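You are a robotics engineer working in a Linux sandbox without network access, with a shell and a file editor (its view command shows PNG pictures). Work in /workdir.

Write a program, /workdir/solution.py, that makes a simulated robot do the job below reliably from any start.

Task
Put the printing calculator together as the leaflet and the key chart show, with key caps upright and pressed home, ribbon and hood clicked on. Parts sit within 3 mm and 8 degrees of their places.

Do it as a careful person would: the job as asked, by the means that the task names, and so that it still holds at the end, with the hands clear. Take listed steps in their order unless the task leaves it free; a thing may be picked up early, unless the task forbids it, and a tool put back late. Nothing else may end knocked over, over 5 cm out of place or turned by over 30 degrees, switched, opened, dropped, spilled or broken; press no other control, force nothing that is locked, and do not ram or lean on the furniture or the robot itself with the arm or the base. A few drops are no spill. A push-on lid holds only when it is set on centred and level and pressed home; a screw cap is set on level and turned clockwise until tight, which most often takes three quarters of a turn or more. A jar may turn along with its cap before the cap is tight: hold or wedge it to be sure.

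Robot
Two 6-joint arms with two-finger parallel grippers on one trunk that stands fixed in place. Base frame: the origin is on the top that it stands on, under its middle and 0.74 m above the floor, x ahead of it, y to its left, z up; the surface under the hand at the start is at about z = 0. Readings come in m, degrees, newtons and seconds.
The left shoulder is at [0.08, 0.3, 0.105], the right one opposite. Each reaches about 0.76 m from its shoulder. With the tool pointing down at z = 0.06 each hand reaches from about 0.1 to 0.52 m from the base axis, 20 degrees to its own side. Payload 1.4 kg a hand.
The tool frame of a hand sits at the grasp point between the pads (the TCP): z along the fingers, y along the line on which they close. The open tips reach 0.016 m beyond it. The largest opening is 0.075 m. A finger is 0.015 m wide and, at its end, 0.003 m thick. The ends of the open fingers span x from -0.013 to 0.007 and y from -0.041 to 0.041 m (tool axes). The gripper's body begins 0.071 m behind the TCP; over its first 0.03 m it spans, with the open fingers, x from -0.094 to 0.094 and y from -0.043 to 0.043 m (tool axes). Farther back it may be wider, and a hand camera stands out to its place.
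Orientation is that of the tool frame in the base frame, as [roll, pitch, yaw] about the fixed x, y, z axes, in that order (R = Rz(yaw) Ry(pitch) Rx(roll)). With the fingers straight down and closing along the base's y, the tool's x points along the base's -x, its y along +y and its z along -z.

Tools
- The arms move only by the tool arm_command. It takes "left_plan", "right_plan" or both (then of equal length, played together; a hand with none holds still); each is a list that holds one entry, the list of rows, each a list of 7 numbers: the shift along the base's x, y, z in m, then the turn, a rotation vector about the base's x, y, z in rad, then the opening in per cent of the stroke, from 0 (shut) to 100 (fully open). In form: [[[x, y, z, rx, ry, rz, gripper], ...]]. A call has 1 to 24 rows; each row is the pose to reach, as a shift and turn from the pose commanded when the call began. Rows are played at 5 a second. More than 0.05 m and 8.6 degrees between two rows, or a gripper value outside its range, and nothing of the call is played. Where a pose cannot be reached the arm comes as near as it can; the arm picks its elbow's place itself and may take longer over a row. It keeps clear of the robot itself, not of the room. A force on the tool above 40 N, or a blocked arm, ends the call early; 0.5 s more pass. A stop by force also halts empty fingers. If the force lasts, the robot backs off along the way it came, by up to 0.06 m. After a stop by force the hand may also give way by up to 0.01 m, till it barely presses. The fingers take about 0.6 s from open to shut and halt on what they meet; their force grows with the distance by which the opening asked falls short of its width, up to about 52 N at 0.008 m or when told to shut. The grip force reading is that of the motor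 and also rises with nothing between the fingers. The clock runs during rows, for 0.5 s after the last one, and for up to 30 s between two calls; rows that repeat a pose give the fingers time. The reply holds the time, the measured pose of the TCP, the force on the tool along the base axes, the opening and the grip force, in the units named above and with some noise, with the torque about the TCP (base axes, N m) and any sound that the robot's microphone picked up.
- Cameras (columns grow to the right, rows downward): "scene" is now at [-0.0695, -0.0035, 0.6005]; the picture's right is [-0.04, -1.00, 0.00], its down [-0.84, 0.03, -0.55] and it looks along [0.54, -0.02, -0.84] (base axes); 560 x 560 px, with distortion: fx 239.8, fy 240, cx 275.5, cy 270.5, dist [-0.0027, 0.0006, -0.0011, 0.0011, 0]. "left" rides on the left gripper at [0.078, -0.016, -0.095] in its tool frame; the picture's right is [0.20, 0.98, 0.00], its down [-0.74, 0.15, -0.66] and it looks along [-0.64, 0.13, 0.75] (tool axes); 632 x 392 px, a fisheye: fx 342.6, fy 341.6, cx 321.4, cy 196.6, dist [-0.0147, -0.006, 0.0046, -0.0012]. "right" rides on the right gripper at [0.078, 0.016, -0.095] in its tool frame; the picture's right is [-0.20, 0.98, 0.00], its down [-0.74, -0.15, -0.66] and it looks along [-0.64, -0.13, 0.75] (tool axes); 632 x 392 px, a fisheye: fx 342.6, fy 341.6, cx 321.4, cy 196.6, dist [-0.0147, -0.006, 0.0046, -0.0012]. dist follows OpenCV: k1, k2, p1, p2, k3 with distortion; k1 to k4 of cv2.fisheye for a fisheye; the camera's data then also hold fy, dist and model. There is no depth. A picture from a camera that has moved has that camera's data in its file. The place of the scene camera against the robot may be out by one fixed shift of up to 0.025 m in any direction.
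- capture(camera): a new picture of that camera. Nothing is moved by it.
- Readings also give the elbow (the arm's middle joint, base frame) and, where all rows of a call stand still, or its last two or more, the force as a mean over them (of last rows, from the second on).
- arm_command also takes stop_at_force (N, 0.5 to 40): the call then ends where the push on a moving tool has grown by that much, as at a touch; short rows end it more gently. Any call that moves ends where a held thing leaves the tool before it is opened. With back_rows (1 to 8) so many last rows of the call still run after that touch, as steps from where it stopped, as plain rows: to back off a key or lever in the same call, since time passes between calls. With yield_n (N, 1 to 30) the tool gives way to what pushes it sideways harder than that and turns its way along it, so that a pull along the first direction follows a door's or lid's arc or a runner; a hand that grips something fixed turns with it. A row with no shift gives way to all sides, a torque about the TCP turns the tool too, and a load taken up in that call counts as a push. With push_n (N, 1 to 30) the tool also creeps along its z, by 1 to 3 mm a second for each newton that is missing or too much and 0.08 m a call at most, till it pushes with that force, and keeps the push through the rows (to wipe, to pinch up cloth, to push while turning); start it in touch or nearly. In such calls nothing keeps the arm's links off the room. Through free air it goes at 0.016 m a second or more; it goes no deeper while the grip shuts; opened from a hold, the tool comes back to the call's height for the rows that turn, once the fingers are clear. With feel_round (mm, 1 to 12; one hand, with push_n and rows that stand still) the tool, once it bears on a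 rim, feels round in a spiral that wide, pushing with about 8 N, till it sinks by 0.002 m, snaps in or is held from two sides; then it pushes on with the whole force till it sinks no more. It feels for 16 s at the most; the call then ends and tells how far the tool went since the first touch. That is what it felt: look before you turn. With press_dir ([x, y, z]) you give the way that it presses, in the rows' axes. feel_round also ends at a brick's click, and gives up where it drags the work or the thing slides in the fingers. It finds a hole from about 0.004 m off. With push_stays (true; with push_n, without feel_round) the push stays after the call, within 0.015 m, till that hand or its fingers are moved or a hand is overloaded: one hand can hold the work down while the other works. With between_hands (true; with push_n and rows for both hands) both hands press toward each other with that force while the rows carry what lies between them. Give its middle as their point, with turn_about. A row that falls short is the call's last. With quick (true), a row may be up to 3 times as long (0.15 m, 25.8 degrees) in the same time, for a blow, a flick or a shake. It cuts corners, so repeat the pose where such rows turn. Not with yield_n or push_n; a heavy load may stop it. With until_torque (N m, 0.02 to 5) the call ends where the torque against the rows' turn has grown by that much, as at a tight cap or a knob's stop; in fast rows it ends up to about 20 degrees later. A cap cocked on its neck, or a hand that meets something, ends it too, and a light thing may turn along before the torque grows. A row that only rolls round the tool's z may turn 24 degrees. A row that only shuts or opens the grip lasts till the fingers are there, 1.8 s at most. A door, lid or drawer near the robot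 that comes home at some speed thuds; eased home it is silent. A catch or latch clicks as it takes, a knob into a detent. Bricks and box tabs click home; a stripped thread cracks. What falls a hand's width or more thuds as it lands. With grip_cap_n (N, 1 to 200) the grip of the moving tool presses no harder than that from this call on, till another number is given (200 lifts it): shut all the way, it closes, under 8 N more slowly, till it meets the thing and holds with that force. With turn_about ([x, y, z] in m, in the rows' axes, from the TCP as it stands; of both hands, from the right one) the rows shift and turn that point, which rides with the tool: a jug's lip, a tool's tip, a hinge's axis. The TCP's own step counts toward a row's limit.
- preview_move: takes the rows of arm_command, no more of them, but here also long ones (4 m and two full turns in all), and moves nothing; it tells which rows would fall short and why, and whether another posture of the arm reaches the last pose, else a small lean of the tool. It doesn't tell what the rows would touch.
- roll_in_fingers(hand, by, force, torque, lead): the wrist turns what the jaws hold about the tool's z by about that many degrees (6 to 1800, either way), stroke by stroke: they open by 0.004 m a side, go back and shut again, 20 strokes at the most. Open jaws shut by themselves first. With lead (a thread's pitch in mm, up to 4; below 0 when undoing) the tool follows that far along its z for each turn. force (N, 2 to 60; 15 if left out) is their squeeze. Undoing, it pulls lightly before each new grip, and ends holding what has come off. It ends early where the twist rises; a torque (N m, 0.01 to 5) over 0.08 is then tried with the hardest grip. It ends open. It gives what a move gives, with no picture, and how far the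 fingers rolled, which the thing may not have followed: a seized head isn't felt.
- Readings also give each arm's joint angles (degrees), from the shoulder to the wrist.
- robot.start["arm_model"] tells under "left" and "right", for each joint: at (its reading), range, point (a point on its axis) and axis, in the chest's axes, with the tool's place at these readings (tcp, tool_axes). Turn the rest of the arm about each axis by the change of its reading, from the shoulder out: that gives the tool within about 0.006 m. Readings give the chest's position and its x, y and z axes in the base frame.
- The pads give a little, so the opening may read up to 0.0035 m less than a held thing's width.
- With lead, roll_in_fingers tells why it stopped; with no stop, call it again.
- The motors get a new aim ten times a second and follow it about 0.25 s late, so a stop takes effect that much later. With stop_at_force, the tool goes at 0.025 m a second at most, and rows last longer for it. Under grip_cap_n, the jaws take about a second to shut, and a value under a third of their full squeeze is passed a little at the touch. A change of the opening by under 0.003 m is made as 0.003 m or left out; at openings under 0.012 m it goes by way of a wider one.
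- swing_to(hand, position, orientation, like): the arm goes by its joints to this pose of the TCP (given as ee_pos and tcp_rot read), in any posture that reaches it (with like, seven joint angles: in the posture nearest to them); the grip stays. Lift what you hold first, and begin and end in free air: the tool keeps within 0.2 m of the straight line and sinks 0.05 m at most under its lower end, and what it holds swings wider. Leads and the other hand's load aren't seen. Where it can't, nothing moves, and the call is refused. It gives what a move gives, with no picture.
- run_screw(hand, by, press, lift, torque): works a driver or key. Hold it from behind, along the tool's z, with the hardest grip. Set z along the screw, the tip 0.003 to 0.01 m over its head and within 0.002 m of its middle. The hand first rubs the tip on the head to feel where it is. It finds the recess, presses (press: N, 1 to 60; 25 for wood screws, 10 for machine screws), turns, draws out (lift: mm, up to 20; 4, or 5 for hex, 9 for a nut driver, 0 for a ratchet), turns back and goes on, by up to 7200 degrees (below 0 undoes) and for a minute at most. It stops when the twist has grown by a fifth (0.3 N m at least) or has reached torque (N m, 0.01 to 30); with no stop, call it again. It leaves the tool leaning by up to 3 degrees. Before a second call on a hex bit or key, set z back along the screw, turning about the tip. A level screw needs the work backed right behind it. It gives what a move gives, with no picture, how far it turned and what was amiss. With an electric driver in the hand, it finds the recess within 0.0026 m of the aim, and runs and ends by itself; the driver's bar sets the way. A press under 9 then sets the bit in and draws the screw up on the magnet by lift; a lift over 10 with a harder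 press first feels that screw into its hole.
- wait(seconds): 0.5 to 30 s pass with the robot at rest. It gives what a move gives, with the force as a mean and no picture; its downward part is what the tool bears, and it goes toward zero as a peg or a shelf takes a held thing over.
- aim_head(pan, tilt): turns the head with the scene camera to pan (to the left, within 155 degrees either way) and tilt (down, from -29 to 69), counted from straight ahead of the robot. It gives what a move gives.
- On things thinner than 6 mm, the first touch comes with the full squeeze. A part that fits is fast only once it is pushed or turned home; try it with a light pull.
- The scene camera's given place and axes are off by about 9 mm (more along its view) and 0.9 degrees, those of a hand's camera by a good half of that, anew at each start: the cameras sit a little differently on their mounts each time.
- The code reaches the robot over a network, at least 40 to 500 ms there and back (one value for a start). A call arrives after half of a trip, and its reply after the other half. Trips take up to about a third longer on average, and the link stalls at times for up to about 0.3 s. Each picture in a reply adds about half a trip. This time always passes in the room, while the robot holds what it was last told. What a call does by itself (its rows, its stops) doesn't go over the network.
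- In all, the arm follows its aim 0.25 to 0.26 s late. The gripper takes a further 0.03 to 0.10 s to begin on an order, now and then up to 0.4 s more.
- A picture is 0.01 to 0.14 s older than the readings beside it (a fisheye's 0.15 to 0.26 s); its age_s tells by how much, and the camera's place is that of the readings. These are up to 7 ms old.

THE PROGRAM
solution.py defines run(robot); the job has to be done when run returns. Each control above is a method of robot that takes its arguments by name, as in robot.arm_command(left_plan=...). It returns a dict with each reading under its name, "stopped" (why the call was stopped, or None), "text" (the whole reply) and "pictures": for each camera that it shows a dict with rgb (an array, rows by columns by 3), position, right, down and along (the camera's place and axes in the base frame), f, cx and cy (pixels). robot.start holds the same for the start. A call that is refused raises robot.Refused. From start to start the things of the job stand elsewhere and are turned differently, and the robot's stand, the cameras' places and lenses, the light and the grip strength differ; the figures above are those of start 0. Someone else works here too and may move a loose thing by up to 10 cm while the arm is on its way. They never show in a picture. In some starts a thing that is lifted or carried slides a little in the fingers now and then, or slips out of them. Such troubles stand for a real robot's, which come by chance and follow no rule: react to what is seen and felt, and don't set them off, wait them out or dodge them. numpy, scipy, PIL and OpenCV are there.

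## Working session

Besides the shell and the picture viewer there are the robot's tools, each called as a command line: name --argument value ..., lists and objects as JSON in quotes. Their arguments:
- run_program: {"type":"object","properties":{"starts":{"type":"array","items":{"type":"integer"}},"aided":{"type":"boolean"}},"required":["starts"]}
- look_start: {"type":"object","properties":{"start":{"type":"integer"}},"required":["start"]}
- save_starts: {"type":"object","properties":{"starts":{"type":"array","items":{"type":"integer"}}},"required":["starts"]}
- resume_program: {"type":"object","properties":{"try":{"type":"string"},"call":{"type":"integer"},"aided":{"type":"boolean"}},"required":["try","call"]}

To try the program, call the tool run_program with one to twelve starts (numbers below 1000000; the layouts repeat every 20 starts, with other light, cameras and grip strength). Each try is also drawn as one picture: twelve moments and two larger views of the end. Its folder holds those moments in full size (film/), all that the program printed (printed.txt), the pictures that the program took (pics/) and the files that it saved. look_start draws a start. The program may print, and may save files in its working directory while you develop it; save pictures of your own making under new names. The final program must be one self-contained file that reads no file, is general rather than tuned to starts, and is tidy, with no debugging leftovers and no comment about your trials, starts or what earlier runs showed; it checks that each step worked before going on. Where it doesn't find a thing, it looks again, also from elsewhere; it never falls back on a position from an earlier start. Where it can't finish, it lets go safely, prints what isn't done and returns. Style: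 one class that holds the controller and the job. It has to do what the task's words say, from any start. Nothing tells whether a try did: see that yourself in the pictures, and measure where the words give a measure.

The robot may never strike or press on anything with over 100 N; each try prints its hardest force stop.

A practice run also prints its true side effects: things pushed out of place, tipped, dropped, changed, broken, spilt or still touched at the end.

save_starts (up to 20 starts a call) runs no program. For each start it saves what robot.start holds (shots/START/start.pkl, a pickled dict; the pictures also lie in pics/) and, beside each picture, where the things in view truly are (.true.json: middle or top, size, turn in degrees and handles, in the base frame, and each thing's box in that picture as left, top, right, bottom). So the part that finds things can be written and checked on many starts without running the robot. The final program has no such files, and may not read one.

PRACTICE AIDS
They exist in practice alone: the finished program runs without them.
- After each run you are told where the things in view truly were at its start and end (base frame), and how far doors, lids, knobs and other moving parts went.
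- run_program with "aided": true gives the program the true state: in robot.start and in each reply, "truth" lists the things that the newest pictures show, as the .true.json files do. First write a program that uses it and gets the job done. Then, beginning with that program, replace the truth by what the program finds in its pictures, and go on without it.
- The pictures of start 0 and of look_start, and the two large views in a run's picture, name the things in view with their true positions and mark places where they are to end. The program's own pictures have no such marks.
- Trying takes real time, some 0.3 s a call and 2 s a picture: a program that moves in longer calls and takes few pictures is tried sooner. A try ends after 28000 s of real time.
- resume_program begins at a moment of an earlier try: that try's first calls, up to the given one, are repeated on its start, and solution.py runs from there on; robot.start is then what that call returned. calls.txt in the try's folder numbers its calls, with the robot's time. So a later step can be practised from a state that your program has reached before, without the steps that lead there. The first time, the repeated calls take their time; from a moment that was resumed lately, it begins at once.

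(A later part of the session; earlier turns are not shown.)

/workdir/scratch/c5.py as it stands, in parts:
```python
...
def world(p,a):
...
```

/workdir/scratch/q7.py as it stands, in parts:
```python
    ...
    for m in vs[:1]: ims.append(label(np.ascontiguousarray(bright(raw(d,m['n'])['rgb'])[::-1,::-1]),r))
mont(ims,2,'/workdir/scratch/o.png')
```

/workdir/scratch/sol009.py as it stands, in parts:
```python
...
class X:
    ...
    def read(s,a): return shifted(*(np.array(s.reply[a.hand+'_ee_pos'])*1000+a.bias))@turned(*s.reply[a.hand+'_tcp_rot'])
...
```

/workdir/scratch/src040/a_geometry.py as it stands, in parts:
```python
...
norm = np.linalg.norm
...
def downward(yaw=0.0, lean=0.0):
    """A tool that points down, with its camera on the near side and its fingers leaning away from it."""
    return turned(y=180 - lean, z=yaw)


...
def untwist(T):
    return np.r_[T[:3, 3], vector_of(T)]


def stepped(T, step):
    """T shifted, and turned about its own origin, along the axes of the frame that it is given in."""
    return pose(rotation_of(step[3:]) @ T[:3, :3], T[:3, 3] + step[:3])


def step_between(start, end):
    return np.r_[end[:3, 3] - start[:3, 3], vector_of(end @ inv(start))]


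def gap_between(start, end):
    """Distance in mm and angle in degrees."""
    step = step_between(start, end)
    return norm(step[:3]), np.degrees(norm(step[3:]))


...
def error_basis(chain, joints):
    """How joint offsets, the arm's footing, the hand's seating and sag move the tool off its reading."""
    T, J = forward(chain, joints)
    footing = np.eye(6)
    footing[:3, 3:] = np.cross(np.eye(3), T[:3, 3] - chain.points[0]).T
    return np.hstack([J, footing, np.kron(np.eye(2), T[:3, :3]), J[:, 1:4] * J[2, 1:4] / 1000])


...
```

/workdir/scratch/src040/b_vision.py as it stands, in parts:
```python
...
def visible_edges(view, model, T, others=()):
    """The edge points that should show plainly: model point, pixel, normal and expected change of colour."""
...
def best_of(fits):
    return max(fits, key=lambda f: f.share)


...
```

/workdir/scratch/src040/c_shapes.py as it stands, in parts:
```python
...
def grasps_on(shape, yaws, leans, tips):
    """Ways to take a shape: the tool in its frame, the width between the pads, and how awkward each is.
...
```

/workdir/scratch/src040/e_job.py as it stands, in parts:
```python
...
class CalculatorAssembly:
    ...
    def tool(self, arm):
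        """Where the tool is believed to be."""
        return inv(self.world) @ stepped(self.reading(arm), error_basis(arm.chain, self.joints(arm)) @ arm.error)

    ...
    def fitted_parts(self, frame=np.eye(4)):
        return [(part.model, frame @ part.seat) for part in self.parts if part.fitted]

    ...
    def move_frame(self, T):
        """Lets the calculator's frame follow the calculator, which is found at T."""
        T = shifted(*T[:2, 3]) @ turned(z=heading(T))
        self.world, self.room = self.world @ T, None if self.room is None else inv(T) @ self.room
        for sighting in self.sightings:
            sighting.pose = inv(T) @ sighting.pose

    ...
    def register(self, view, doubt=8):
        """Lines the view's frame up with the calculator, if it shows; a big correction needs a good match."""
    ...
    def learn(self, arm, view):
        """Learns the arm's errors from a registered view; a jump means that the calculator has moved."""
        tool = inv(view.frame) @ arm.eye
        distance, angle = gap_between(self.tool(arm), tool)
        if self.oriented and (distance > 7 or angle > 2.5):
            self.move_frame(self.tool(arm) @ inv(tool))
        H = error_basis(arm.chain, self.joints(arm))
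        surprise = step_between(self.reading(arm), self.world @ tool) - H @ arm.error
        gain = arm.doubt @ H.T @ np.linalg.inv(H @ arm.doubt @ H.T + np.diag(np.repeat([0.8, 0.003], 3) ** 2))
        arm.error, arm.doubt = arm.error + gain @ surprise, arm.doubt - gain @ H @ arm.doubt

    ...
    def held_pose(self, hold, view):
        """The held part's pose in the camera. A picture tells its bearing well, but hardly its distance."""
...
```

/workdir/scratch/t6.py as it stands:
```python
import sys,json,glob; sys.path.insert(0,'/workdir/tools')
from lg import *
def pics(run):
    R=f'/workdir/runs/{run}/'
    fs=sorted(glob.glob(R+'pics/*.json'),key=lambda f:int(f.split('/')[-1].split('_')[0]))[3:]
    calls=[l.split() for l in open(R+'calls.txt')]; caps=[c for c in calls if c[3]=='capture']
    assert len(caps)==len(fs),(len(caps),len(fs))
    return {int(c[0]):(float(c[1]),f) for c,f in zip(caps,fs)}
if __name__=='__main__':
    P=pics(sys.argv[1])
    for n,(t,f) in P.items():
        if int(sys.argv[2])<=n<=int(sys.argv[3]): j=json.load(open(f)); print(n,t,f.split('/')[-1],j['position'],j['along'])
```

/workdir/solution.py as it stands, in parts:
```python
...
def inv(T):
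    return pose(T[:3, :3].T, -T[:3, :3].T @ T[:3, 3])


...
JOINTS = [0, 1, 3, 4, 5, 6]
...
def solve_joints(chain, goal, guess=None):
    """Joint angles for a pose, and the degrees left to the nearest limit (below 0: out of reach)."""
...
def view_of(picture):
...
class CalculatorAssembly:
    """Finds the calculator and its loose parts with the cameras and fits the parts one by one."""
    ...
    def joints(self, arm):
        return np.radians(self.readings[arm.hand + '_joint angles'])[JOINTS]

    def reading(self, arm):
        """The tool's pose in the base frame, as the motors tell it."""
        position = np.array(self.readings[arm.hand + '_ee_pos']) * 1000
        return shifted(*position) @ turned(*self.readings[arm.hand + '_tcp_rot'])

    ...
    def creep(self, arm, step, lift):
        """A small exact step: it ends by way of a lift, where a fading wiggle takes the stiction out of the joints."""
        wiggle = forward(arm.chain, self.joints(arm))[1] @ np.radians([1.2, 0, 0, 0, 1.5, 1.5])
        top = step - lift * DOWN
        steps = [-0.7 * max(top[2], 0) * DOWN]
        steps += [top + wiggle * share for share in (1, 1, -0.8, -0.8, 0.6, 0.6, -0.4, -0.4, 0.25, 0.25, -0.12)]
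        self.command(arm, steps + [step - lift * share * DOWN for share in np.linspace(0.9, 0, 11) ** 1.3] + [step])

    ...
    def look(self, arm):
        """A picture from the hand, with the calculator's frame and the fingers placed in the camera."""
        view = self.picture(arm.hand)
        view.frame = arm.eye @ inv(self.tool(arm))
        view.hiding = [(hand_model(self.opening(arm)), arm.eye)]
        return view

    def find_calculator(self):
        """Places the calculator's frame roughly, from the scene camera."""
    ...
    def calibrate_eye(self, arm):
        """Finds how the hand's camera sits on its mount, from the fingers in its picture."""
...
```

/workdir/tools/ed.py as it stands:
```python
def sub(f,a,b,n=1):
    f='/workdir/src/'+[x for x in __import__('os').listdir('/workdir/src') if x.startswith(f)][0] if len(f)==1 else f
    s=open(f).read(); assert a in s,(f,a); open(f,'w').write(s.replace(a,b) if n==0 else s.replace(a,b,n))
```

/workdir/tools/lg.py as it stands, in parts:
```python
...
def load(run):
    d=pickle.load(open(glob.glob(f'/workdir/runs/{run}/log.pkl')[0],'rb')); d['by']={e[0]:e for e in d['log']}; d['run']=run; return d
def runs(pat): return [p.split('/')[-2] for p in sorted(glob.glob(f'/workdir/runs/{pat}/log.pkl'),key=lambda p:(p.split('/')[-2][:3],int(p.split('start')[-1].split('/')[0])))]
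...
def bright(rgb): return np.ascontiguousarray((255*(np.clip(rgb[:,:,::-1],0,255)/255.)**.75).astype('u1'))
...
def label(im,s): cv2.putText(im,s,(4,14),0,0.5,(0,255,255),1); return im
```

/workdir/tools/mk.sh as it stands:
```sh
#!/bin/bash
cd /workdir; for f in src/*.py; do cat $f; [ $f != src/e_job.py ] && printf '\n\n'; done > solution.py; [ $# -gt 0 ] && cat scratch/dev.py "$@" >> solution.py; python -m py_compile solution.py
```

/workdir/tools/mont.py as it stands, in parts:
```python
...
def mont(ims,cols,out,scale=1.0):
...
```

```bash
cd /workdir && cat > scratch/r1.py <<'E'
def run(robot):
    print(robot.start.keys()); print(robot.start.get('text'))
    r=robot.wait(seconds=0.5); print(r['text'])
    import pickle
    model=pickle.load(open('/workdir/runs/041_start408/log.pkl','rb'))['start'] if 'arm_model' not in robot.start else robot.start
    class R: start={**model}; 
    job=CalculatorAssembly(R); job.robot=robot; job.readings=r; arm=job.arms[1]; arm.grip=0
    print(np.degrees(job.joints(arm)), np.degrees(arm.chain.limits).T)
    job.creep(arm,np.r_[0,0,-5,0,0,0.],10); print(job.readings['text'])
E
cat scratch/r1.py >> solution.py; python - <<'E'
import sys; sys.path.insert(0,'/workdir/tools')
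from lg import *
for run in runs('03[3-9]*'):
  d=load(run); t=0
  for e in d['log']:
    r=e[3]
    if e[1]=='arm_command' and 'out of reach' in r['text']:
        print(run,e[0],len(list(e[2].values())[0][0]),round(r['clock']-t,1),[l for l in r['text'].split('\n') if 'reach' in l][0][:260])
    t=r.get('clock',t)
  load.cache_clear()
E
```

```text
033_start302 256 24 3.1 left hand out of reach, approached as far as the arm can: row 8 (row 8: the arm would meet the robot's body; short by 0.004 m and 0.0 degrees)
035_start2 266 24 3.0 left hand out of reach, approached as far as the arm can: row 8 (row 8: the arm would meet the robot's body; short by 0.005 m and 0.0 degrees)
035_start6 322 4 1.4 right hand out of reach, approached as far as the arm can: row 3 (row 3: joint 4 at its end (1 is at the shoulder); short by 0.014 m and 0.0 degrees)
039_start11 322 4 0.9 right hand out of reach, approached as far as the arm can: row 1 (row 1: joint 6 at its end (1 is at the shoulder); short by 0.007 m and 1.0 degrees)
039_start11 324 4 1.4 right hand out of reach, approached as far as the arm can: row 2 (row 2: joint 6 at its end (1 is at the shoulder); short by 0.007 m and 1.0 degrees)
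039_start11 326 3 1.4 right hand out of reach, approached as far as the arm can: row 2 (row 2: joint 6 at its end (1 is at the shoulder); short by 0.007 m and 1.0 degrees)
039_start11 328 2 1.2 right hand out of reach, approached as far as the arm can: row 1 (row 1: joint 6 at its end (1 is at the shoulder); short by 0.006 m and 1.0 degrees)
039_start13 172 4 1.3 right hand out of reach, approached as far as the arm can: row 2 (row 2: joint 4 at its end (1 is at the shoulder); short by 0.013 m and 0.0 degrees)
```

resume_program --try "040_start408" --call 96 --aided true

```text
start 408: the program ran to its end; ended at 220 s after 2 calls; force stops 0; side effects: tenkey roll is still touched; picture: runs/042_start408/film.png
truly, at the start (base frame, m): paper roll middle [0.34, -0.135, 0.028], turned -90.0 degrees; zero key cap middle [0.242, 0.28, 0.011], turned -98.0 degrees; one key cap middle [0.36, 0.28, 0.011], turned -91.0 degrees; two key cap middle [0.255, -0.12, 0.011], turned 6.0 degrees; three key cap middle [0.42, 0.22, 0.011], turned -94.0 degrees; four key cap middle [0.3, 0.28, 0.011], turned -177.0 degrees; five key cap middle [0.42, 0.34, 0.011], turned -97.0 degrees; six key cap middle [0.255, -0.24, 0.011], turned -90.0 degrees; seven key cap middle [0.36, 0.22, 0.011], turned 7.0 degrees; eight key cap middle [0.255, -0.18, 0.011], turned -93.0 degrees; nine key cap middle [0.36, 0.34, 0.011], turned -176.0 degrees; total key cap middle [0.3, 0.22, 0.011], turned -96.0 degrees; plus key cap middle [0.42, 0.28, 0.011], turned -89.0 degrees; minus key cap middle [0.3, 0.34, 0.011], turned 8.0 degrees; ribbon cassette middle [0.34, -0.235, 0.012], turned -90.0 degrees; printer hood middle [0.423, -0.18, 0.016], turned -90.0 degrees
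truly, at the end (base frame, m): paper roll middle [0.447, 0.047, 0.132], turned -91.0 degrees; zero key cap middle [0.242, 0.28, 0.011], turned -98.0 degrees; one key cap middle [0.36, 0.28, 0.011], turned -91.0 degrees; two key cap middle [0.255, -0.12, 0.011], turned 6.0 degrees; three key cap middle [0.42, 0.22, 0.011], turned -94.0 degrees; four key cap middle [0.3, 0.28, 0.011], turned -177.0 degrees; five key cap middle [0.42, 0.34, 0.011], turned -97.0 degrees; six key cap middle [0.255, -0.24, 0.011], turned -90.0 degrees; seven key cap middle [0.36, 0.22, 0.011], turned 7.0 degrees; eight key cap middle [0.255, -0.18, 0.011], turned -93.0 degrees; nine key cap middle [0.36, 0.34, 0.011], turned -176.0 degrees; total key cap middle [0.3, 0.22, 0.011], turned -96.0 degrees; plus key cap middle [0.42, 0.28, 0.011], turned -89.0 degrees; minus key cap middle [0.3, 0.34, 0.011], turned 8.0 degrees; printer hood middle [0.389, 0.05, 0.062], turned -90.0 degrees; printing calculator middle [0.35, 0.05, 0.045], turned -90.0 degrees
dict_keys(['stopped', 'text', 'clock', 'left_ee_pos', 'left_tcp_rot', 'left_ft_force', 'left_torque', 'left_opening', 'left_grasp_force', 'left_joint angles', 'left_elbow', 'right_ee_pos', 'right_tcp_rot', 'right_ft_force', 'right_torque', 'right_opening', 'right_grasp_force', 'right_joint angles', 'right_elbow', 'chest position', 'chest axes', 'head pan, tilt', 'taken', 'truth', 'pictures', 'arm_model'])
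taken
clock: 218.5
left_ee_pos: [0.2383, 0.4389, 0.1507]
left_tcp_rot: [-180.0, 12.4, 179.4]
left_ft_force: [-0.3, 0.3, -0.2]
left_mean force: [0.22, -0.18, 0.11]
left_torque: [0.01, -0.02, 0.01]
left_opening: 0.0
left_grasp_force: 41.7
left_joint angles: [-36.8, -11.2, 0.0, 107.8, 73.5, 82.5, -36.8]
left_elbow: [0.0351, 0.2811, 0.364]
right_ee_pos: [0.4571, 0.0523, 0.1235]
right_tcp_rot: [-179.8, 32.4, -90.3]
right_ft_force: [1.2, 1.6, -2.3]
right_mean force: [1.21, 0.87, -2.13]
right_torque: [0.01, -0.06, 0.02]
right_opening: 0.0473
right_grasp_force: 56.0
right_joint angles: [37.1, 60.4, 0.0, 14.7, 83.7, 64.9, -47.8]
right_elbow: [0.2589, -0.149, 0.2359]
chest position: [0.0, 0.0, 0.105]
chest axes: [[1.0, 0.0, 0.0], [0.0, 1.0, 0.0], [0.0, 0.0, 1.0]]
head pan, tilt: [0.0, 57.0]
[ 37.1  60.4  14.7  83.7  64.9 -47.8] [[-148.  -88.    2.  -88.    2. -118.]
 [ 173.  118.  175.   88.  178.  118.]]
clock: 219.8
left_ee_pos: [0.2383, 0.4389, 0.1507]
left_tcp_rot: [-180.0, 12.4, 179.4]
left_ft_force: [0.5, 0.1, -0.2]
left_torque: [0.02, -0.02, -0.02]
left_opening: 0.0
left_grasp_force: 41.8
left_joint angles: [-36.8, -11.2, 0.0, 107.8, 73.5, 82.5, -36.8]
left_elbow: [0.0351, 0.2811, 0.364]
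right_ee_pos: [0.4491, 0.0505, 0.1475]
right_tcp_rot: [-178.6, 33.0, -90.1]
right_ft_force: [-0.6, 0.4, -1.9]
right_torque: [-0.02, 0.01, 0.05]
right_opening: 0.0473
right_grasp_force: 55.6
right_joint angles: [37.6, 58.0, 0.0, 13.6, 85.6, 65.4, -46.8]
right_elbow: [0.253, -0.1509, 0.2452]
right hand out of reach, approached as far as the arm can: row 2 (row 2: the arm can't take that pose from this posture; short by 0.004 m and 1.0 degrees)
right joints allow a turn about the tool's z of: [0.0, -70.0]
chest position: [0.0, 0.0, 0.105]
chest axes: [[1.0, 0.0, 0.0], [0.0, 1.0, 0.0], [0.0, 0.0, 1.0]]
head pan, tilt: [0.0, 57.0]
```

```bash
cd /workdir && tools/mk.sh && python - <<'E'
import sys; sys.path.insert(0,'/workdir/scratch')
from t6 import *
P=pics('040_start408')
ims=[]
for n in (130,133,139,143,150,166,170,175,184):
    im=cv2.imread(P[n][1].replace('.json','.png')); ims.append(label(np.ascontiguousarray(im[::-1,::-1]),str(n)))
mont(ims,3,'/workdir/scratch/o.png',0.8)
E
python scratch/t6.py 040_start408 178 420 | grep right | cut -c1-100 | awk '{printf "%s:%s%s%s ", $1,$4,$5,$6} END{print ""}'
```

```text
181:[0.2462,-0.116,0.1933] 184:[0.2972,-0.2181,0.1819] 188:[0.3131,-0.2526,0.1157] 191:[0.2434,-0.1557,0.2254] 201:[0.3103,-0.2495,0.1149] 210:[0.3122,-0.1565,0.2345] 213:[0.2451,-0.045,0.2313] 270:[0.1436,-0.1573,0.1146] 275:[0.2306,-0.3428,0.1098] 279:[0.1356,-0.1596,0.0907] 284:[0.168,-0.1446,0.1521] 287:[0.2165,-0.2503,0.1407] 292:[0.2749,-0.1339,0.179] 296:[0.2789,-0.1358,0.1434] 298:[0.2707,-0.1346,0.1428] 311:[0.1936,-0.1699,0.1505] 314:[0.2433,-0.2758,0.1429] 319:[0.2937,-0.1094,0.1609] 322:[0.2984,-0.1108,0.1243] 324:[0.2952,-0.1093,0.1223] 337:[0.2175,-0.1723,0.1521] 340:[0.2674,-0.2765,0.1448] 344:[0.2059,-0.1665,0.1358] 347:[0.2094,-0.1668,0.1013]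 349:[0.2049,-0.1696,0.0982] 362:[0.2086,-0.1741,0.1515] 365:[0.259,-0.2783,0.1437] 369:[0.2186,-0.1671,0.1587] 372:[0.2233,-0.1675,0.1217] 378:[0.2088,-0.173,0.1535] 381:[0.2589,-0.2781,0.1431] 386:[0.3126,-0.1663,0.1928] 389:[0.3152,-0.1668,0.1607] 395:[0.209,-0.1743,0.1521] 398:[0.2579,-0.2773,0.1426] 403:[0.3165,-0.1006,0.1449] 407:[0.3114,-0.1063,0.1424] 410:[0.3132,-0.1064,0.1095] 412:[0.3135,-0.1044,0.1093] 
```

View /workdir/scratch/o.png

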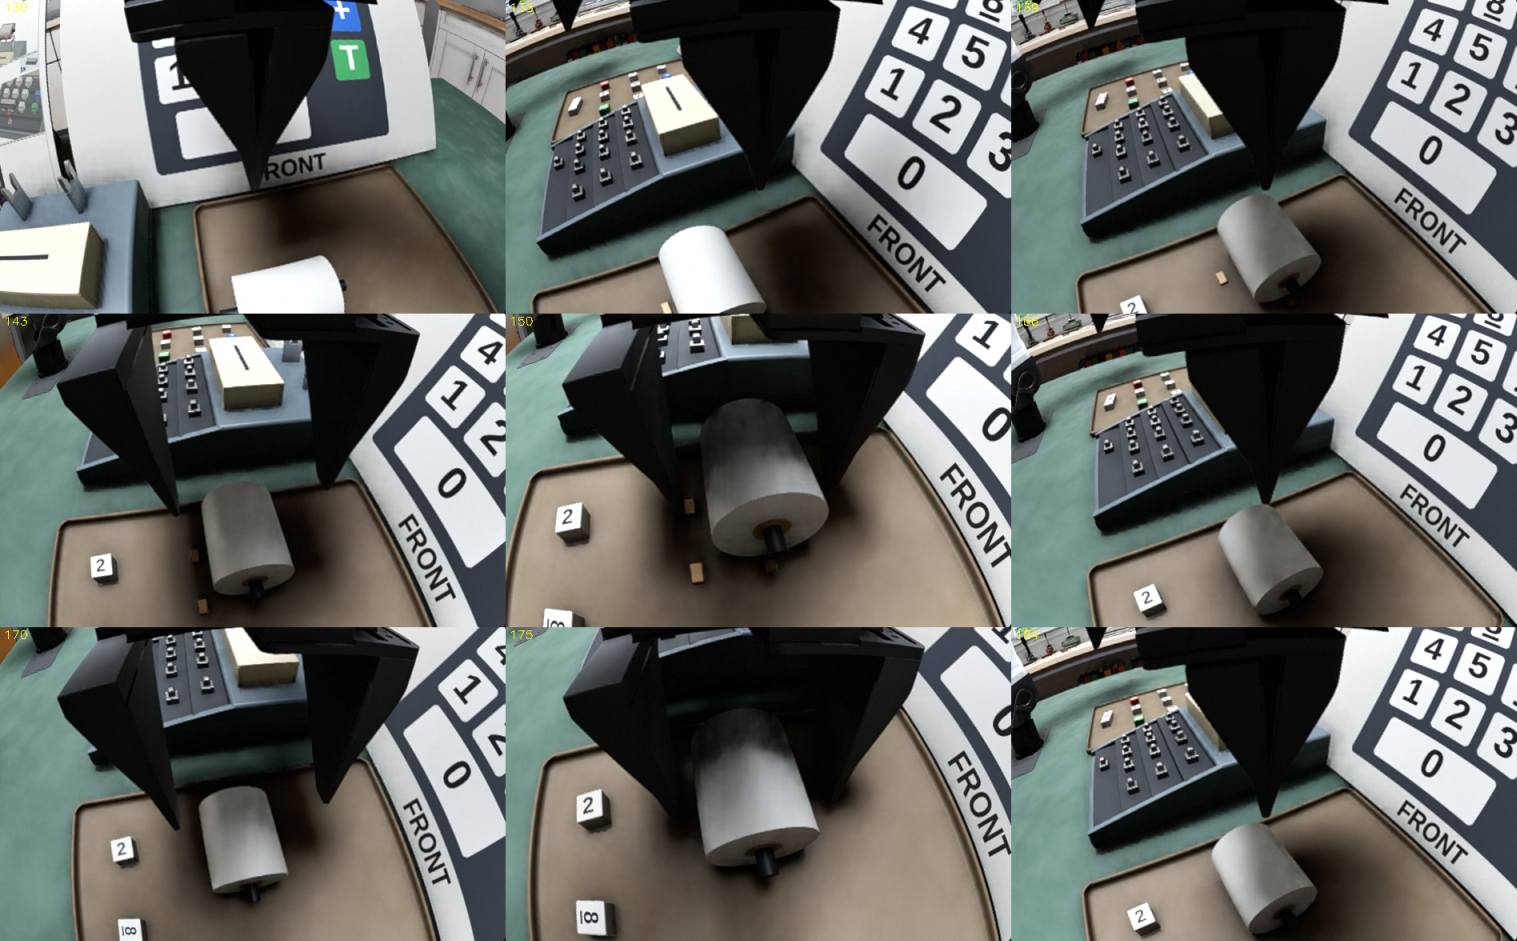

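```bash
cd /workdir && python - <<'E'
import sys; sys.path.insert(0,'/workdir/scratch')
from t6 import *
P=pics('040_start408')
ims=[]
for n in (191,201,270,275,279,284,287,292,298,319,324,349):
    im=cv2.imread(P[n][1].replace('.json','.png')); ims.append(label(np.ascontiguousarray(im[::-1,::-1]),str(n)))
mont(ims,3,'/workdir/scratch/o.png',0.8)
E
python scratch/t6.py 040_start408 186 300 | cut -c1-100
```

```text
188 445.4 219_right.json [0.3131, -0.2526, 0.1157] [0.2034, 0.9476, -0.2462]
191 453.7 222_right.json [0.2434, -0.1557, 0.2254] [0.6627, -0.0941, -0.7429]
196 473.0 228_left.json [0.3093, -0.0389, 0.1459] [0.2257, -0.8965, -0.3812]
201 494.8 234_right.json [0.3103, -0.2495, 0.1149] [0.1974, 0.9491, -0.2453]
206 514.3 239_left.json [0.2145, -0.0631, 0.1606] [0.2321, -0.8085, -0.5408]
210 527.7 244_right.json [0.3122, -0.1565, 0.2345] [0.6789, -0.1142, -0.7253]
213 534.2 247_right.json [0.2451, -0.045, 0.2313] [0.6403, -0.1068, -0.7607]
218 554.6 253_left.json [0.3061, -0.0342, 0.152] [0.2275, -0.8912, -0.3923]
221 563.4 256_left.json [0.3064, -0.0328, 0.0948] [0.2107, -0.8971, -0.3883]
223 565.3 258_left.json [0.306, -0.031, 0.0899] [0.2107, -0.8962, -0.3904]
225 567.1 260_left.json [0.3063, -0.0303, 0.0905] [0.216, -0.8945, -0.3913]
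230 577.8 265_left.json [0.4443, 0.1655, 0.1981] [0.2296, -0.8971, -0.3774]
232 584.3 268_left.json [0.4286, 0.157, 0.1773] [0.2291, -0.8831, -0.4096]
234 590.7 270_left.json [0.4263, 0.1552, 0.1833] [0.2314, -0.8871, -0.3995]
236 597.1 272_left.json [0.4263, 0.1556, 0.1629] [0.2312, -0.8858, -0.4024]
238 601.3 274_left.json [0.4263, 0.1552, 0.1396] [0.2339, -0.888, -0.3958]
242 607.0 278_left.json [0.427, 0.1548, 0.177] [0.2386, -0.8912, -0.3856]
247 615.8 284_left.json [0.282, 0.2015, 0.156] [0.6602, 0.1605, -0.7337]
248 620.7 285_scene.json [-0.0695, -0.0001, 0.6004] [0.5441, -0.0003, -0.839]
251 624.3 288_left.json [0.2813, 0.1996, 0.1156] [0.6545, 0.1693, -0.7369]
256 634.1 293_left.json [0.321, 0.1809, 0.1901] [0.1404, -0.6957, -0.7044]
258 640.5 295_left.json [0.3191, 0.1759, 0.1737] [0.1305, -0.6689, -0.7318]
260 647.0 297_left.json [0.3167, 0.1755, 0.1597] [0.1448, -0.6737, -0.7246]
265 656.2 303_left.json [0.317, 0.1769, 0.1894] [0.136, -0.6657, -0.7337]
270 667.6 308_right.json [0.1436, -0.1573, 0.1146] [0.8514, -0.1372, -0.5062]
275 679.5 313_right.json [0.2306, -0.3428, 0.1098] [0.1823, 0.8801, -0.4386]
279 690.5 318_right.json [0.1356, -0.1596, 0.0907] [0.9336, -0.0203, -0.3576]
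281 696.4 320_scene.json [-0.0695, -0.0001, 0.6004] [0.5441, -0.0003, -0.839]
284 701.0 323_right.json [0.168, -0.1446, 0.1521] [0.7572, -0.1052, -0.6447]
287 706.0 326_right.json [0.2165, -0.2503, 0.1407] [0.3418, 0.725, -0.598]
292 731.0 331_right.json [0.2749, -0.1339, 0.179] [-0.1104, -0.3822, -0.9175]
293 731.6 332_scene.json [-0.0695, -0.0001, 0.6004] [0.5441, -0.0003, -0.839]
296 735.2 335_right.json [0.2789, -0.1358, 0.1434] [-0.122, -0.3856, -0.9146]
298 737.2 337_right.json [0.2707, -0.1346, 0.1428] [-0.1183, -0.3859, -0.9149]
```

View /workdir/scratch/o.png

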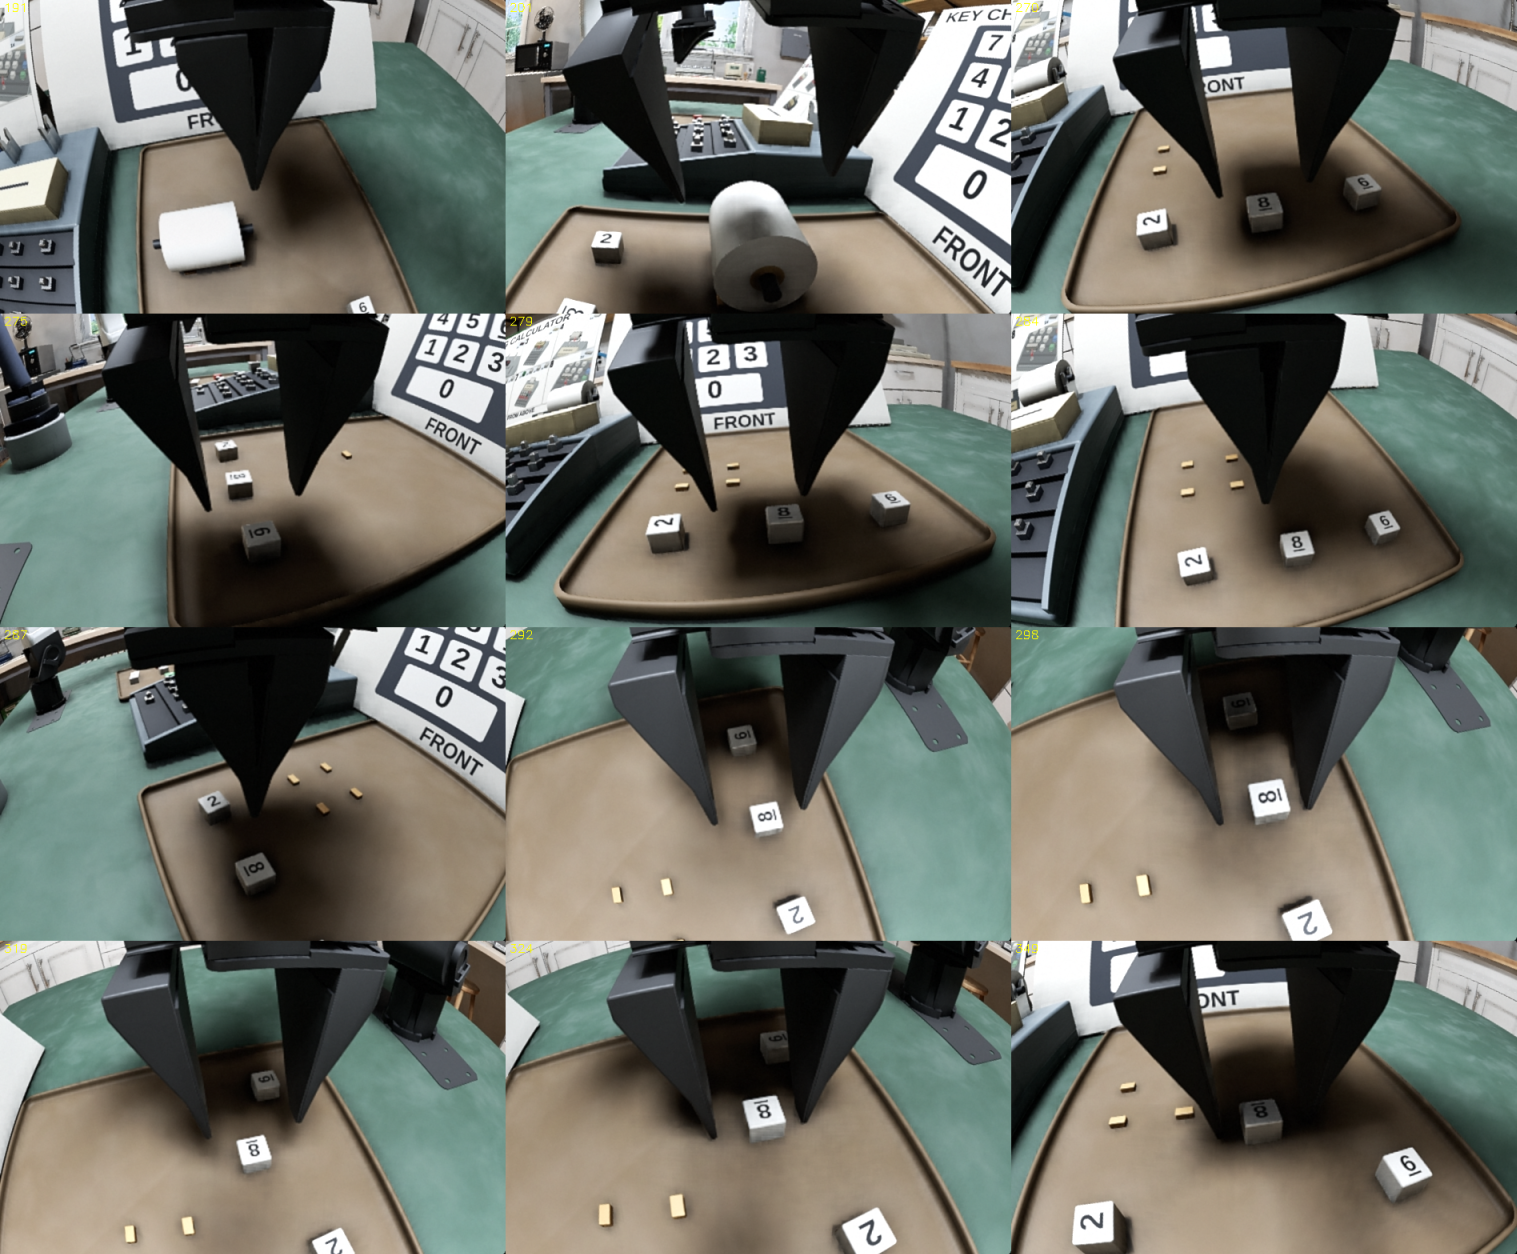

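```bash
cd /workdir && python scratch/t6.py 040_start408 0 93 | cut -c1-100; cat > scratch/t7.py <<'E'
import sys; sys.path.insert(0,'/workdir/scratch')
from t6 import *
import solution
np.set_printoptions(suppress=True,precision=1,linewidth=220)
d=load('041_start408'); P=pics('040_start408')
def pic(n):
    j=json.load(open(P[n][1])); j['rgb']=cv2.imread(P[n][1].replace('.json','.png'))[:,:,::-1].copy(); return j
class R:
    start=d['start']; n=0
    def capture(camera): return {'pictures':{camera:pic(R.n)}}
    def aim_head(**k): pass
job=CalculatorAssembly(R); arm=job.arms[1]
for a in job.arms: a.parked=True
R.n=4; job.find_calculator(); job.calibrate_eye(arm)
mount=inv(job.reading(arm))@view_of(d['start']['pictures']['right']).read
def at(n,opening):
    R.n=n; T=view_of(pic(n)).read@inv(mount); q,_=solve_joints(arm.chain,T); q7=np.zeros(7); q7[JOINTS]=np.degrees(q)
    job.readings={'right_ee_pos':T[:3,3]/1000,'right_tcp_rot':Rotation.from_matrix(T[:3,:3]).as_euler('xyz',degrees=True),'right_joint angles':q7,'right_opening':opening/1000}
    return job.look(arm)
E
```

```text
4 7.2 005_scene.json [-0.0695, -0.0001, 0.6004] [0.5441, -0.0003, -0.839]
7 15.4 009_left.json [0.2098, 0.0921, 0.2246] [0.6528, 0.1203, -0.748]
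9 19.1 011_left.json [0.2247, 0.036, 0.2289] [0.6599, 0.0722, -0.7478]
11 23.8 014_left.json [0.2661, 0.1595, 0.2219] [0.2283, -0.6438, -0.7303]
14 28.9 018_left.json [0.1695, 0.2785, 0.222] [0.6846, 0.0878, -0.7237]
17 38.5 022_left.json [0.2978, 0.2764, 0.2218] [0.6832, 0.0969, -0.7238]
21 53.7 028_right.json [0.2102, -0.0215, 0.2251] [0.6479, -0.1341, -0.7498]
23 57.8 030_right.json [0.2199, 0.059, 0.2285] [0.6967, -0.0224, -0.717]
25 62.5 033_right.json [0.262, -0.0628, 0.2173] [0.268, 0.6762, -0.6862]
28 67.5 037_right.json [0.1702, -0.1718, 0.2274] [0.6602, -0.1038, -0.744]
31 76.6 041_right.json [0.2983, -0.1738, 0.2239] [0.6618, -0.1105, -0.7416]
35 88.5 046_right.json [0.2342, -0.2196, 0.1309] [0.8762, -0.1155, -0.4678]
36 94.3 047_scene.json [-0.0695, -0.0001, 0.6004] [0.5441, -0.0003, -0.839]
39 98.0 050_right.json [0.2295, -0.2212, 0.0874] [0.8757, -0.1129, -0.4694]
41 99.9 053_right.json [0.2298, -0.2211, 0.0882] [0.8781, -0.1066, -0.4666]
43 101.8 055_right.json [0.2289, -0.221, 0.0887] [0.879, -0.098, -0.4667]
48 111.9 062_right.json [0.2751, 0.0708, 0.1703] [0.8651, -0.1072, -0.4901]
50 118.3 065_right.json [0.2729, 0.0714, 0.154] [0.8665, -0.1197, -0.4846]
52 124.7 068_right.json [0.271, 0.0704, 0.1386] [0.8767, -0.1123, -0.4678]
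57 134.1 074_right.json [0.2714, 0.0693, 0.1722] [0.8781, -0.1055, -0.4668]
61 141.6 079_right.json [0.4041, -0.292, 0.1315] [0.1723, 0.8812, -0.4402]
62 146.8 080_scene.json [-0.0695, -0.0001, 0.6004] [0.5441, -0.0003, -0.839]
65 150.7 083_right.json [0.4045, -0.289, 0.0888] [0.1559, 0.8812, -0.4464]
70 160.1 089_right.json [0.3706, -0.0562, 0.1762] [0.1455, 0.8902, -0.4316]
72 166.5 092_right.json [0.3691, -0.0563, 0.1585] [0.1356, 0.8846, -0.4463]
74 172.9 094_right.json [0.3686, -0.0566, 0.1366] [0.1434, 0.8933, -0.426]
79 182.2 100_right.json [0.3688, -0.0583, 0.1717] [0.147, 0.8964, -0.4183]
83 192.5 105_right.json [0.322, -0.2535, 0.1288] [0.1503, 0.9459, -0.2877]
84 197.1 106_scene.json [-0.0695, -0.0001, 0.6004] [0.5441, -0.0003, -0.839]
87 201.4 109_right.json [0.3227, -0.253, 0.0733] [0.1465, 0.9493, -0.278]
92 212.0 115_right.json [0.4406, -0.0656, 0.1787] [0.1524, 0.9556, -0.2522]
```

```bash
cd /workdir && cat >> scratch/t7.py <<'E'
L=[]; _fit=solution.fit
def f(*a,**k): r=_fit(*a,**k); L.append(r); return r
solution.fit=f
PP={p.name:p for p in job.parts}
def probe():
    out=[]
    for n in (28,270,284):
        T=view_of(pic(n)).read@inv(mount); q,_=solve_joints(arm.chain,T)
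        out.append((inv(job.world)@stepped(T,error_basis(arm.chain,q)@arm.error))[:3,3])
    return out
for n,op,doubt,fitted,held in ((21,75,54,[],0),(23,75,10,[],0),(25,75,10,[],0),(48,21,8,[],'ribbon'),(57,31,8,[],0),(70,51,8,['ribbon'],'hood'),(79,61,8,['ribbon'],0),(92,47,8,['ribbon','hood'],'roll'),(94,47,8,['ribbon','hood'],'roll'),(120,47,8,['ribbon','hood'],'roll'),(213,0,8,['ribbon','hood'],0)):
    for p in job.parts: p.fitted=p.name in fitted
    job.oriented=n>30
    v=at(n,op); kin=v.frame; L.clear(); ok=job.register(v,doubt); b=best_of(L)
    w=job.world
    print(n,ok,round(b.share,2),b.count,'surprise',step_between(job.tool(arm),inv(b.pose)@arm.eye)*np.repeat([1,57.3],3),np.degrees(job.joints(arm)))
    if ok and n not in (94,120): job.learn(arm,v)
    print('      ',probe(),'moved' if w is not job.world else '')
E
python scratch/t7.py
```

```text
21 True 0.88 1034 surprise [ 20.7 -22.5  -5.3  -3.2  -0.3  -0.3] [43.8 23.1 75.2 80.8 90.  44.5]
       [array([ -97.9, -240.6,  130.5]), array([-100.1, -231.6,   46. ]), array([ -87.8, -214.5,   66.5])] 
23 True 0.8 939 surprise [-0.8 -1.5 -0.1 -0.4  0.2  0.2] [50.1 35.1 55.5 79.6 87.5 50.9]
       [array([ -97.9, -240.6,  130.8]), array([-100.8, -232.6,   45.3]), array([ -88.2, -215.1,   66.4])] 
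25 True 0.67 894 surprise [-0.3 -0.  -0.3 -0.6  0.6 -0.1] [ 55.3  33.8  58.6  82.3  87.7 -23.5]
       [array([ -98. , -240.4,  131. ]), array([-100.6, -232.8,   45.3]), array([ -88.1, -215.1,   66.5])] 
48 True 0.56 312 surprise [ 0.5 -0.1  0.8  0.6  0.8  0.2] [ 48.9  41.5  51.5  71.  103.2  47.6]
       [array([ -96.4, -240.5,  129.8]), array([ -98.7, -233.6,   43.6]), array([ -86.5, -215.6,   65.2])] 
57 True 0.57 313 surprise [-0.4  0.9  0.2 -0.  -0.2  0.3] [ 49.3  38.7  55.4  68.4 104.1  48. ]
       [array([ -96.1, -240.3,  129.9]), array([ -98.3, -233.6,   43.6]), array([ -86.2, -215.6,   65.3])] 
70 True 0.7 644 surprise [ 1.5 -0.1 -0.5  0.3 -0.2 -0. ] [ 45.2  40.6  50.5  71.   74.4 -42.3]
       [array([ -96.3, -240.5,  130.8]), array([ -98.4, -233.2,   44.9]), array([ -86.3, -215.5,   66.3])] 
79 True 0.7 640 surprise [-0.7  1.2  0.   0.1 -0.1  0.1] [ 44.9  39.   54.   68.6  73.6 -42.1]
       [array([ -96.3, -240.5,  130.7]), array([ -98. , -233.2,   44.8]), array([ -86.1, -215.4,   66.2])] 
92 False 0.26 126 surprise [-5.1  7.7 -0.5 -1.2 -0.1 -1.2] [ 36.9  54.7  21.5  79.5  64.7 -47.9]
       [array([ -96.3, -240.5,  130.7]), array([ -98. , -233.2,   44.8]), array([ -86.1, -215.4,   66.2])] 
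94 True 0.73 374 surprise [-6.3 -2.2 -5.8  0.1  0.1  0.2] [ 36.9  54.8  20.5  79.6  64.7 -47.9]
       [array([ -96.3, -240.5,  130.7]), array([ -98. , -233.2,   44.8]), array([ -86.1, -215.4,   66.2])] 
120 True 0.75 396 surprise [-4.1 -3.2 -5.6  0.1  0.2  0. ] [ 37.2  54.9  18.1  85.1  65.  -47.3]
       [array([ -96.3, -240.5,  130.7]), array([ -98. , -233.2,   44.8]), array([ -86.1, -215.4,   66.2])] 
213 True 0.84 728 surprise [-0.9  0.2 -1.   0.1 -0.1 -0. ] [37.  24.7 72.  81.1 87.3 38.8]
       [array([ -97.3, -240.1,  129.5]), array([ -98.9, -233. ,   43.2]), array([ -87. , -215.2,   64.9])] 
```

```bash
cd /workdir && cat > scratch/t8.py <<'E'
import sys; sys.path.insert(0,'/workdir/tools')
from lg import *
np.set_printoptions(suppress=True,precision=1,linewidth=220)
rows=[]
for run in runs('03[2-9]*')+runs('041*'):
    d=load(run); prev=None
    for m in d['views']:
        if m['by'] in('watch','look_near') and 'found' in m and m['found'].share>0.5:
            h=m['hand']; r=[x[3] for x in d['log'] if x[0]<m['n'] and h+'_ee_pos' in x[3]][-1]
            s=step_between(inv(m['kin'])@m['eye'],inv(m['frame'])@m['eye'])
            first=m['by']=='watch' and prev!='watch'
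            if first: rows.append((run,m['n'],m['held'],h,s[:3],np.array(r[h+'_joint angles'])))
        prev=m['by']
    load.cache_clear()
pickle.dump(rows,open('scratch/t8.pkl','wb'))
print(len(rows))
for lo,hi in ((0,20),(20,25),(25,30),(30,35),(35,40),(40,50),(50,70),(70,130)):
    k=[r for r in rows if lo<=r[5][3]<hi]
    if k: a=np.array([norm(r[4]) for r in k]); print(lo,hi,len(k),'median %.1f max %.1f'%(np.median(a),a.max()),'mean',np.mean([r[4] for r in k],0),set(r[2] for r in k) if hi<45 else '')
for r in rows:
    if norm(r[4])>4.5: print(*r)
E
python scratch/t8.py
```

```text
451
0 20 1 median 2.6 max 2.6 mean [-1.8  1.3 -1.4] {'roll'}
20 25 1 median 2.9 max 2.9 mean [-1.5  1.8 -1.7] {'roll'}
25 30 1 median 3.5 max 3.5 mean [-2.5  1.9 -1.5] {'roll'}
30 35 5 median 3.2 max 5.3 mean [-1.5  2.3 -2.2] {'roll'}
35 40 8 median 2.6 max 5.1 mean [-0.6  1.3 -1.2] {'ribbon', 'roll'}
40 50 35 median 1.6 max 3.6 mean [-0.6  0.8 -0.3] 
50 70 118 median 1.2 max 5.0 mean [-0.3 -0.   0. ] 
70 130 282 median 1.0 max 3.0 mean [-0.4 -0.2  0. ] 
032_start6 219 roll left [-1.1 -4.8  1. ] [ 32.5  32.    0.   60.5  67.6  77.6 -58.7]
034_start304 87 roll right [-1.3  3.4 -3.6] [ 31.3  47.3   0.   35.6  80.6  63.4 -54.2]
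036_start304 150 roll right [-1.9  3.5 -3.4] [ 31.5  49.1   0.   32.7  82.5  63.5 -54.3]
```

```bash
cd /workdir && python - <<'E'
s=open('scratch/t7.py').read()
s=s.replace("(92,47,8,['ribbon','hood'],'roll')","(92,47,30,['ribbon','hood'],'roll')").replace("(94,47,8,['ribbon','hood'],'roll'),(120,47,8,['ribbon','hood'],'roll'),","")
s=s.replace("out.append((inv(job.world)@","out.append((inv(job.world@job.room)@")
open('scratch/t7.py','w').write(s)
E
python scratch/t7.py | tail -6; python - <<'E'
import sys; sys.path.insert(0,'/workdir/tools')
from ed import sub
sub('e','''        """Learns the arm's errors from a registered view; a jump means that the calculator has moved."""
        tool = inv(view.frame) @ arm.eye
        distance, angle = gap_between(self.tool(arm), tool)
        if self.oriented and (distance > 7 or angle > 2.5):
            self.move_frame(self.tool(arm) @ inv(tool))
        H = error_basis(arm.chain, self.joints(arm))
        surprise = step_between(self.reading(arm), self.world @ tool) - H @ arm.error
        gain = arm.doubt @ H.T @ np.linalg.inv(H @ arm.doubt @ H.T + np.diag(np.repeat([0.8, 0.003], 3) ** 2))
''','''        """Learns the arm's errors from a registered view, and less from an unlikely one.

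        A jump along the table means that the calculator has moved.
        """
        tool = inv(view.frame) @ arm.eye
        jump = step_between(self.tool(arm), tool)
        if self.oriented and (norm(jump[:2]) > 8 or abs(np.degrees(jump[5])) > 2.5):
            self.move_frame(self.tool(arm) @ inv(tool))
        H, noise = error_basis(arm.chain, self.joints(arm)), np.diag(np.repeat([0.8, 0.003], 3) ** 2)
        surprise, doubt = step_between(self.reading(arm), self.world @ tool) - H @ arm.error, H @ arm.doubt @ H.T
        noise *= max(1, surprise @ np.linalg.solve(doubt + noise, surprise) / 12) ** 2
        gain = arm.doubt @ H.T @ np.linalg.inv(doubt + noise)
''')
E
tools/mk.sh; python scratch/t7.py
```

```text
79 True 0.7 640 surprise [-0.7  1.2  0.   0.1 -0.1  0.1] [ 44.9  39.   54.   68.6  73.6 -42.1]
       [array([ -96.3, -240.5,  130.7]), array([ -98. , -233.2,   44.8]), array([ -86.1, -215.4,   66.2])] 
92 True 0.71 464 surprise [-11.7  -7.2 -19.4  -2.1   2.9   0.1] [ 36.9  54.7  21.5  79.5  64.7 -47.9]
       [array([ -95.4, -246.4,  134.8]), array([ -96. , -234.1,   55.3]), array([ -85.6, -218. ,   73. ])] moved
213 False 0.19 208 surprise [-1.4 -1.1 -7.7  4.   0.7  0.8] [37.  24.7 72.  81.1 87.3 38.8]
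       [array([ -95.4, -246.4,  134.8]), array([ -96. , -234.1,   55.3]), array([ -85.6, -218. ,   73. ])] 
21 True 0.88 1034 surprise [ 20.7 -22.5  -5.3  -3.2  -0.3  -0.3] [43.8 23.1 75.2 80.8 90.  44.5]
       [array([ -97.9, -240.6,  130.5]), array([-100.1, -231.6,   46. ]), array([ -87.8, -214.5,   66.5])] 
23 True 0.8 939 surprise [-0.8 -1.5 -0.1 -0.4  0.2  0.2] [50.1 35.1 55.5 79.6 87.5 50.9]
       [array([ -97.9, -240.6,  130.8]), array([-100.8, -232.6,   45.3]), array([ -88.2, -215.1,   66.4])] 
25 True 0.67 894 surprise [-0.3 -0.  -0.3 -0.6  0.6 -0.1] [ 55.3  33.8  58.6  82.3  87.7 -23.5]
       [array([ -98. , -240.4,  131. ]), array([-100.6, -232.8,   45.3]), array([ -88.1, -215.1,   66.5])] 
48 True 0.56 312 surprise [ 0.5 -0.1  0.8  0.6  0.8  0.2] [ 48.9  41.5  51.5  71.  103.2  47.6]
       [array([ -97.1, -240.4,  130.3]), array([ -99.5, -233.2,   44.4]), array([ -87.2, -215.3,   65.8])] 
57 True 0.57 314 surprise [-0.3  0.9  0.4  0.1 -0.   0.3] [ 49.3  38.7  55.4  68.4 104.1  48. ]
       [array([ -96.4, -240.2,  130. ]), array([ -98.7, -233.4,   43.8]), array([ -86.6, -215.4,   65.4])] 
70 True 0.7 643 surprise [ 1.4  0.  -0.4  0.2 -0.2 -0. ] [ 45.2  40.6  50.5  71.   74.4 -42.3]
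       [array([ -96.7, -240.4,  130.9]), array([ -98.7, -233. ,   45. ]), array([ -86.6, -215.3,   66.4])] 
79 True 0.7 640 surprise [-0.7  1.3  0.1  0.  -0.1  0.1] [ 44.9  39.   54.   68.6  73.6 -42.1]
       [array([ -96.6, -240.3,  130.7]), array([ -98.3, -233. ,   44.9]), array([ -86.3, -215.3,   66.2])] 
92 True 0.71 463 surprise [-11.7  -7.2 -19.3  -2.1   2.9   0.1] [ 36.9  54.7  21.5  79.5  64.7 -47.9]
       [array([ -96.6, -240.3,  130.8]), array([ -98.2, -232.9,   44.9]), array([ -86.3, -215.3,   66.2])] moved
213 False 0.32 343 surprise [ 1.4 17.6  9.6 -3.5  0.2 -1. ] [37.  24.7 72.  81.1 87.3 38.8]
       [array([ -96.6, -240.3,  130.8]), array([ -98.2, -232.9,   44.9]), array([ -86.3, -215.3,   66.2])] 
```

```bash
cd /workdir && sed '/^for n,op,doubt/,$d' scratch/t7.py > scratch/t9.py && cat >> scratch/t9.py <<'E'
for n,op,doubt,fitted,held in ((21,75,54,[],0),(23,75,10,[],0),(25,75,10,[],0),(48,21,8,[],'ribbon'),(57,31,8,[],0),(70,51,8,['ribbon'],'hood'),(79,61,8,['ribbon'],0)):
    for p in job.parts: p.fitted=p.name in fitted
    job.oriented=n>30
    v=at(n,op); job.register(v,doubt) and job.learn(arm,v)
PP['hood'].fitted=True; roll=PP['roll']
ims=[]
for n in (92,94,96,100,120):
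    best=None
    v=at(n,47.3)
    for g,w,_ in grasps_on(roll,[90],[30],[12]):
        h=Record(arm=arm,part=roll,in_hand=inv(g),slid=False)
        if abs(untwist(g@inv(downward(90,30)))[4])<0.05: break
    held=job.held_pose(h,v); v.hiding.append((roll.model,held)); kin=v.frame
    for doubt in (8,30):
        v.frame=kin; L.clear(); ok=job.register(v,doubt)
        print(n,doubt,ok,[(round(float(b.share),2),int(b.count),(step_between(job.tool(arm),inv(b.pose)@arm.eye)*np.repeat([1,57.3],3)).round(1).tolist()) for b in sorted(L,key=lambda b:-b.share)[:3]])
        if n in (92,94):
            im=bright(pic(n)['rgb'])
            for T,col in ((kin,(0,0,255)),(best_of(L).pose,(255,255,0))):
                for q in visible_edges(v,job.calculator,T,v.hiding+job.fitted_parts(T)).pixels: cv2.circle(im,tuple(int(x) for x in q+.5),0,col,-1)
            ims.append(label(np.ascontiguousarray(im[::-1,::-1]),f'{n} {doubt}'))
mont(ims,2,'/workdir/scratch/o.png',1.3)
E
python scratch/t9.py
```

```text
92 8 False [(0.48, 216, [-10.6, 20.7, -15.5, -1.9, 2.2, -0.2]), (0.19, 92, [0.9, -7.9, -3.3, -1.1, 1.5, -0.8])]
92 30 True [(0.78, 458, [-11.8, -7.2, -19.2, -2.1, 2.9, 0.1]), (0.56, 252, [-11.0, 21.8, -17.2, -2.2, 2.6, -0.2]), (0.55, 259, [18.2, -6.8, -13.7, -2.2, 2.8, -0.1])]
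94 8 True [(0.79, 376, [-6.3, -2.1, -5.7, 0.1, 0.1, 0.2]), (0.24, 114, [4.5, 11.0, -5.6, -2.2, 1.7, 2.0])]
94 30 True [(0.79, 367, [-6.3, -2.1, -5.7, 0.2, 0.1, 0.2]), (0.77, 384, [-6.3, -2.1, -5.7, 0.1, 0.1, 0.2]), (0.56, 214, [23.7, -1.7, 1.0, -0.2, -0.2, 0.1])]
96 8 True [(0.76, 338, [-0.7, 0.6, 11.1, 2.5, -2.9, 0.0]), (0.21, 101, [-0.0, -2.6, -3.1, 1.3, 0.3, -1.1])]
96 30 True [(0.77, 357, [-0.7, 0.7, 11.0, 2.5, -2.9, 0.1]), (0.76, 331, [-0.8, 0.6, 11.1, 2.5, -2.9, 0.0]), (0.74, 318, [-0.7, 0.7, 11.0, 2.5, -2.9, 0.0])]
100 8 True [(0.79, 435, [-5.2, -3.7, -4.5, 0.1, 0.1, -0.0]), (0.26, 136, [5.7, 8.3, -4.3, -1.8, 1.6, 1.9])]
100 30 True [(0.79, 435, [-5.2, -3.7, -4.5, 0.1, 0.1, -0.0]), (0.78, 462, [-5.2, -3.7, -4.5, 0.1, 0.1, -0.0]), (0.61, 265, [-5.4, 27.6, -5.2, 0.1, 0.2, -0.1])]
120 8 True [(0.82, 394, [-4.2, -3.0, -5.6, 0.1, 0.2, 0.1]), (0.35, 179, [-7.0, -6.4, 2.0, -2.3, 0.2, -0.5])]
120 30 True [(0.82, 407, [-4.2, -3.0, -5.7, 0.1, 0.2, 0.1]), (0.81, 405, [-4.2, -3.0, -5.7, 0.1, 0.2, 0.0]), (0.69, 327, [-4.1, -4.3, -4.0, -0.1, -0.0, -0.2])]
```

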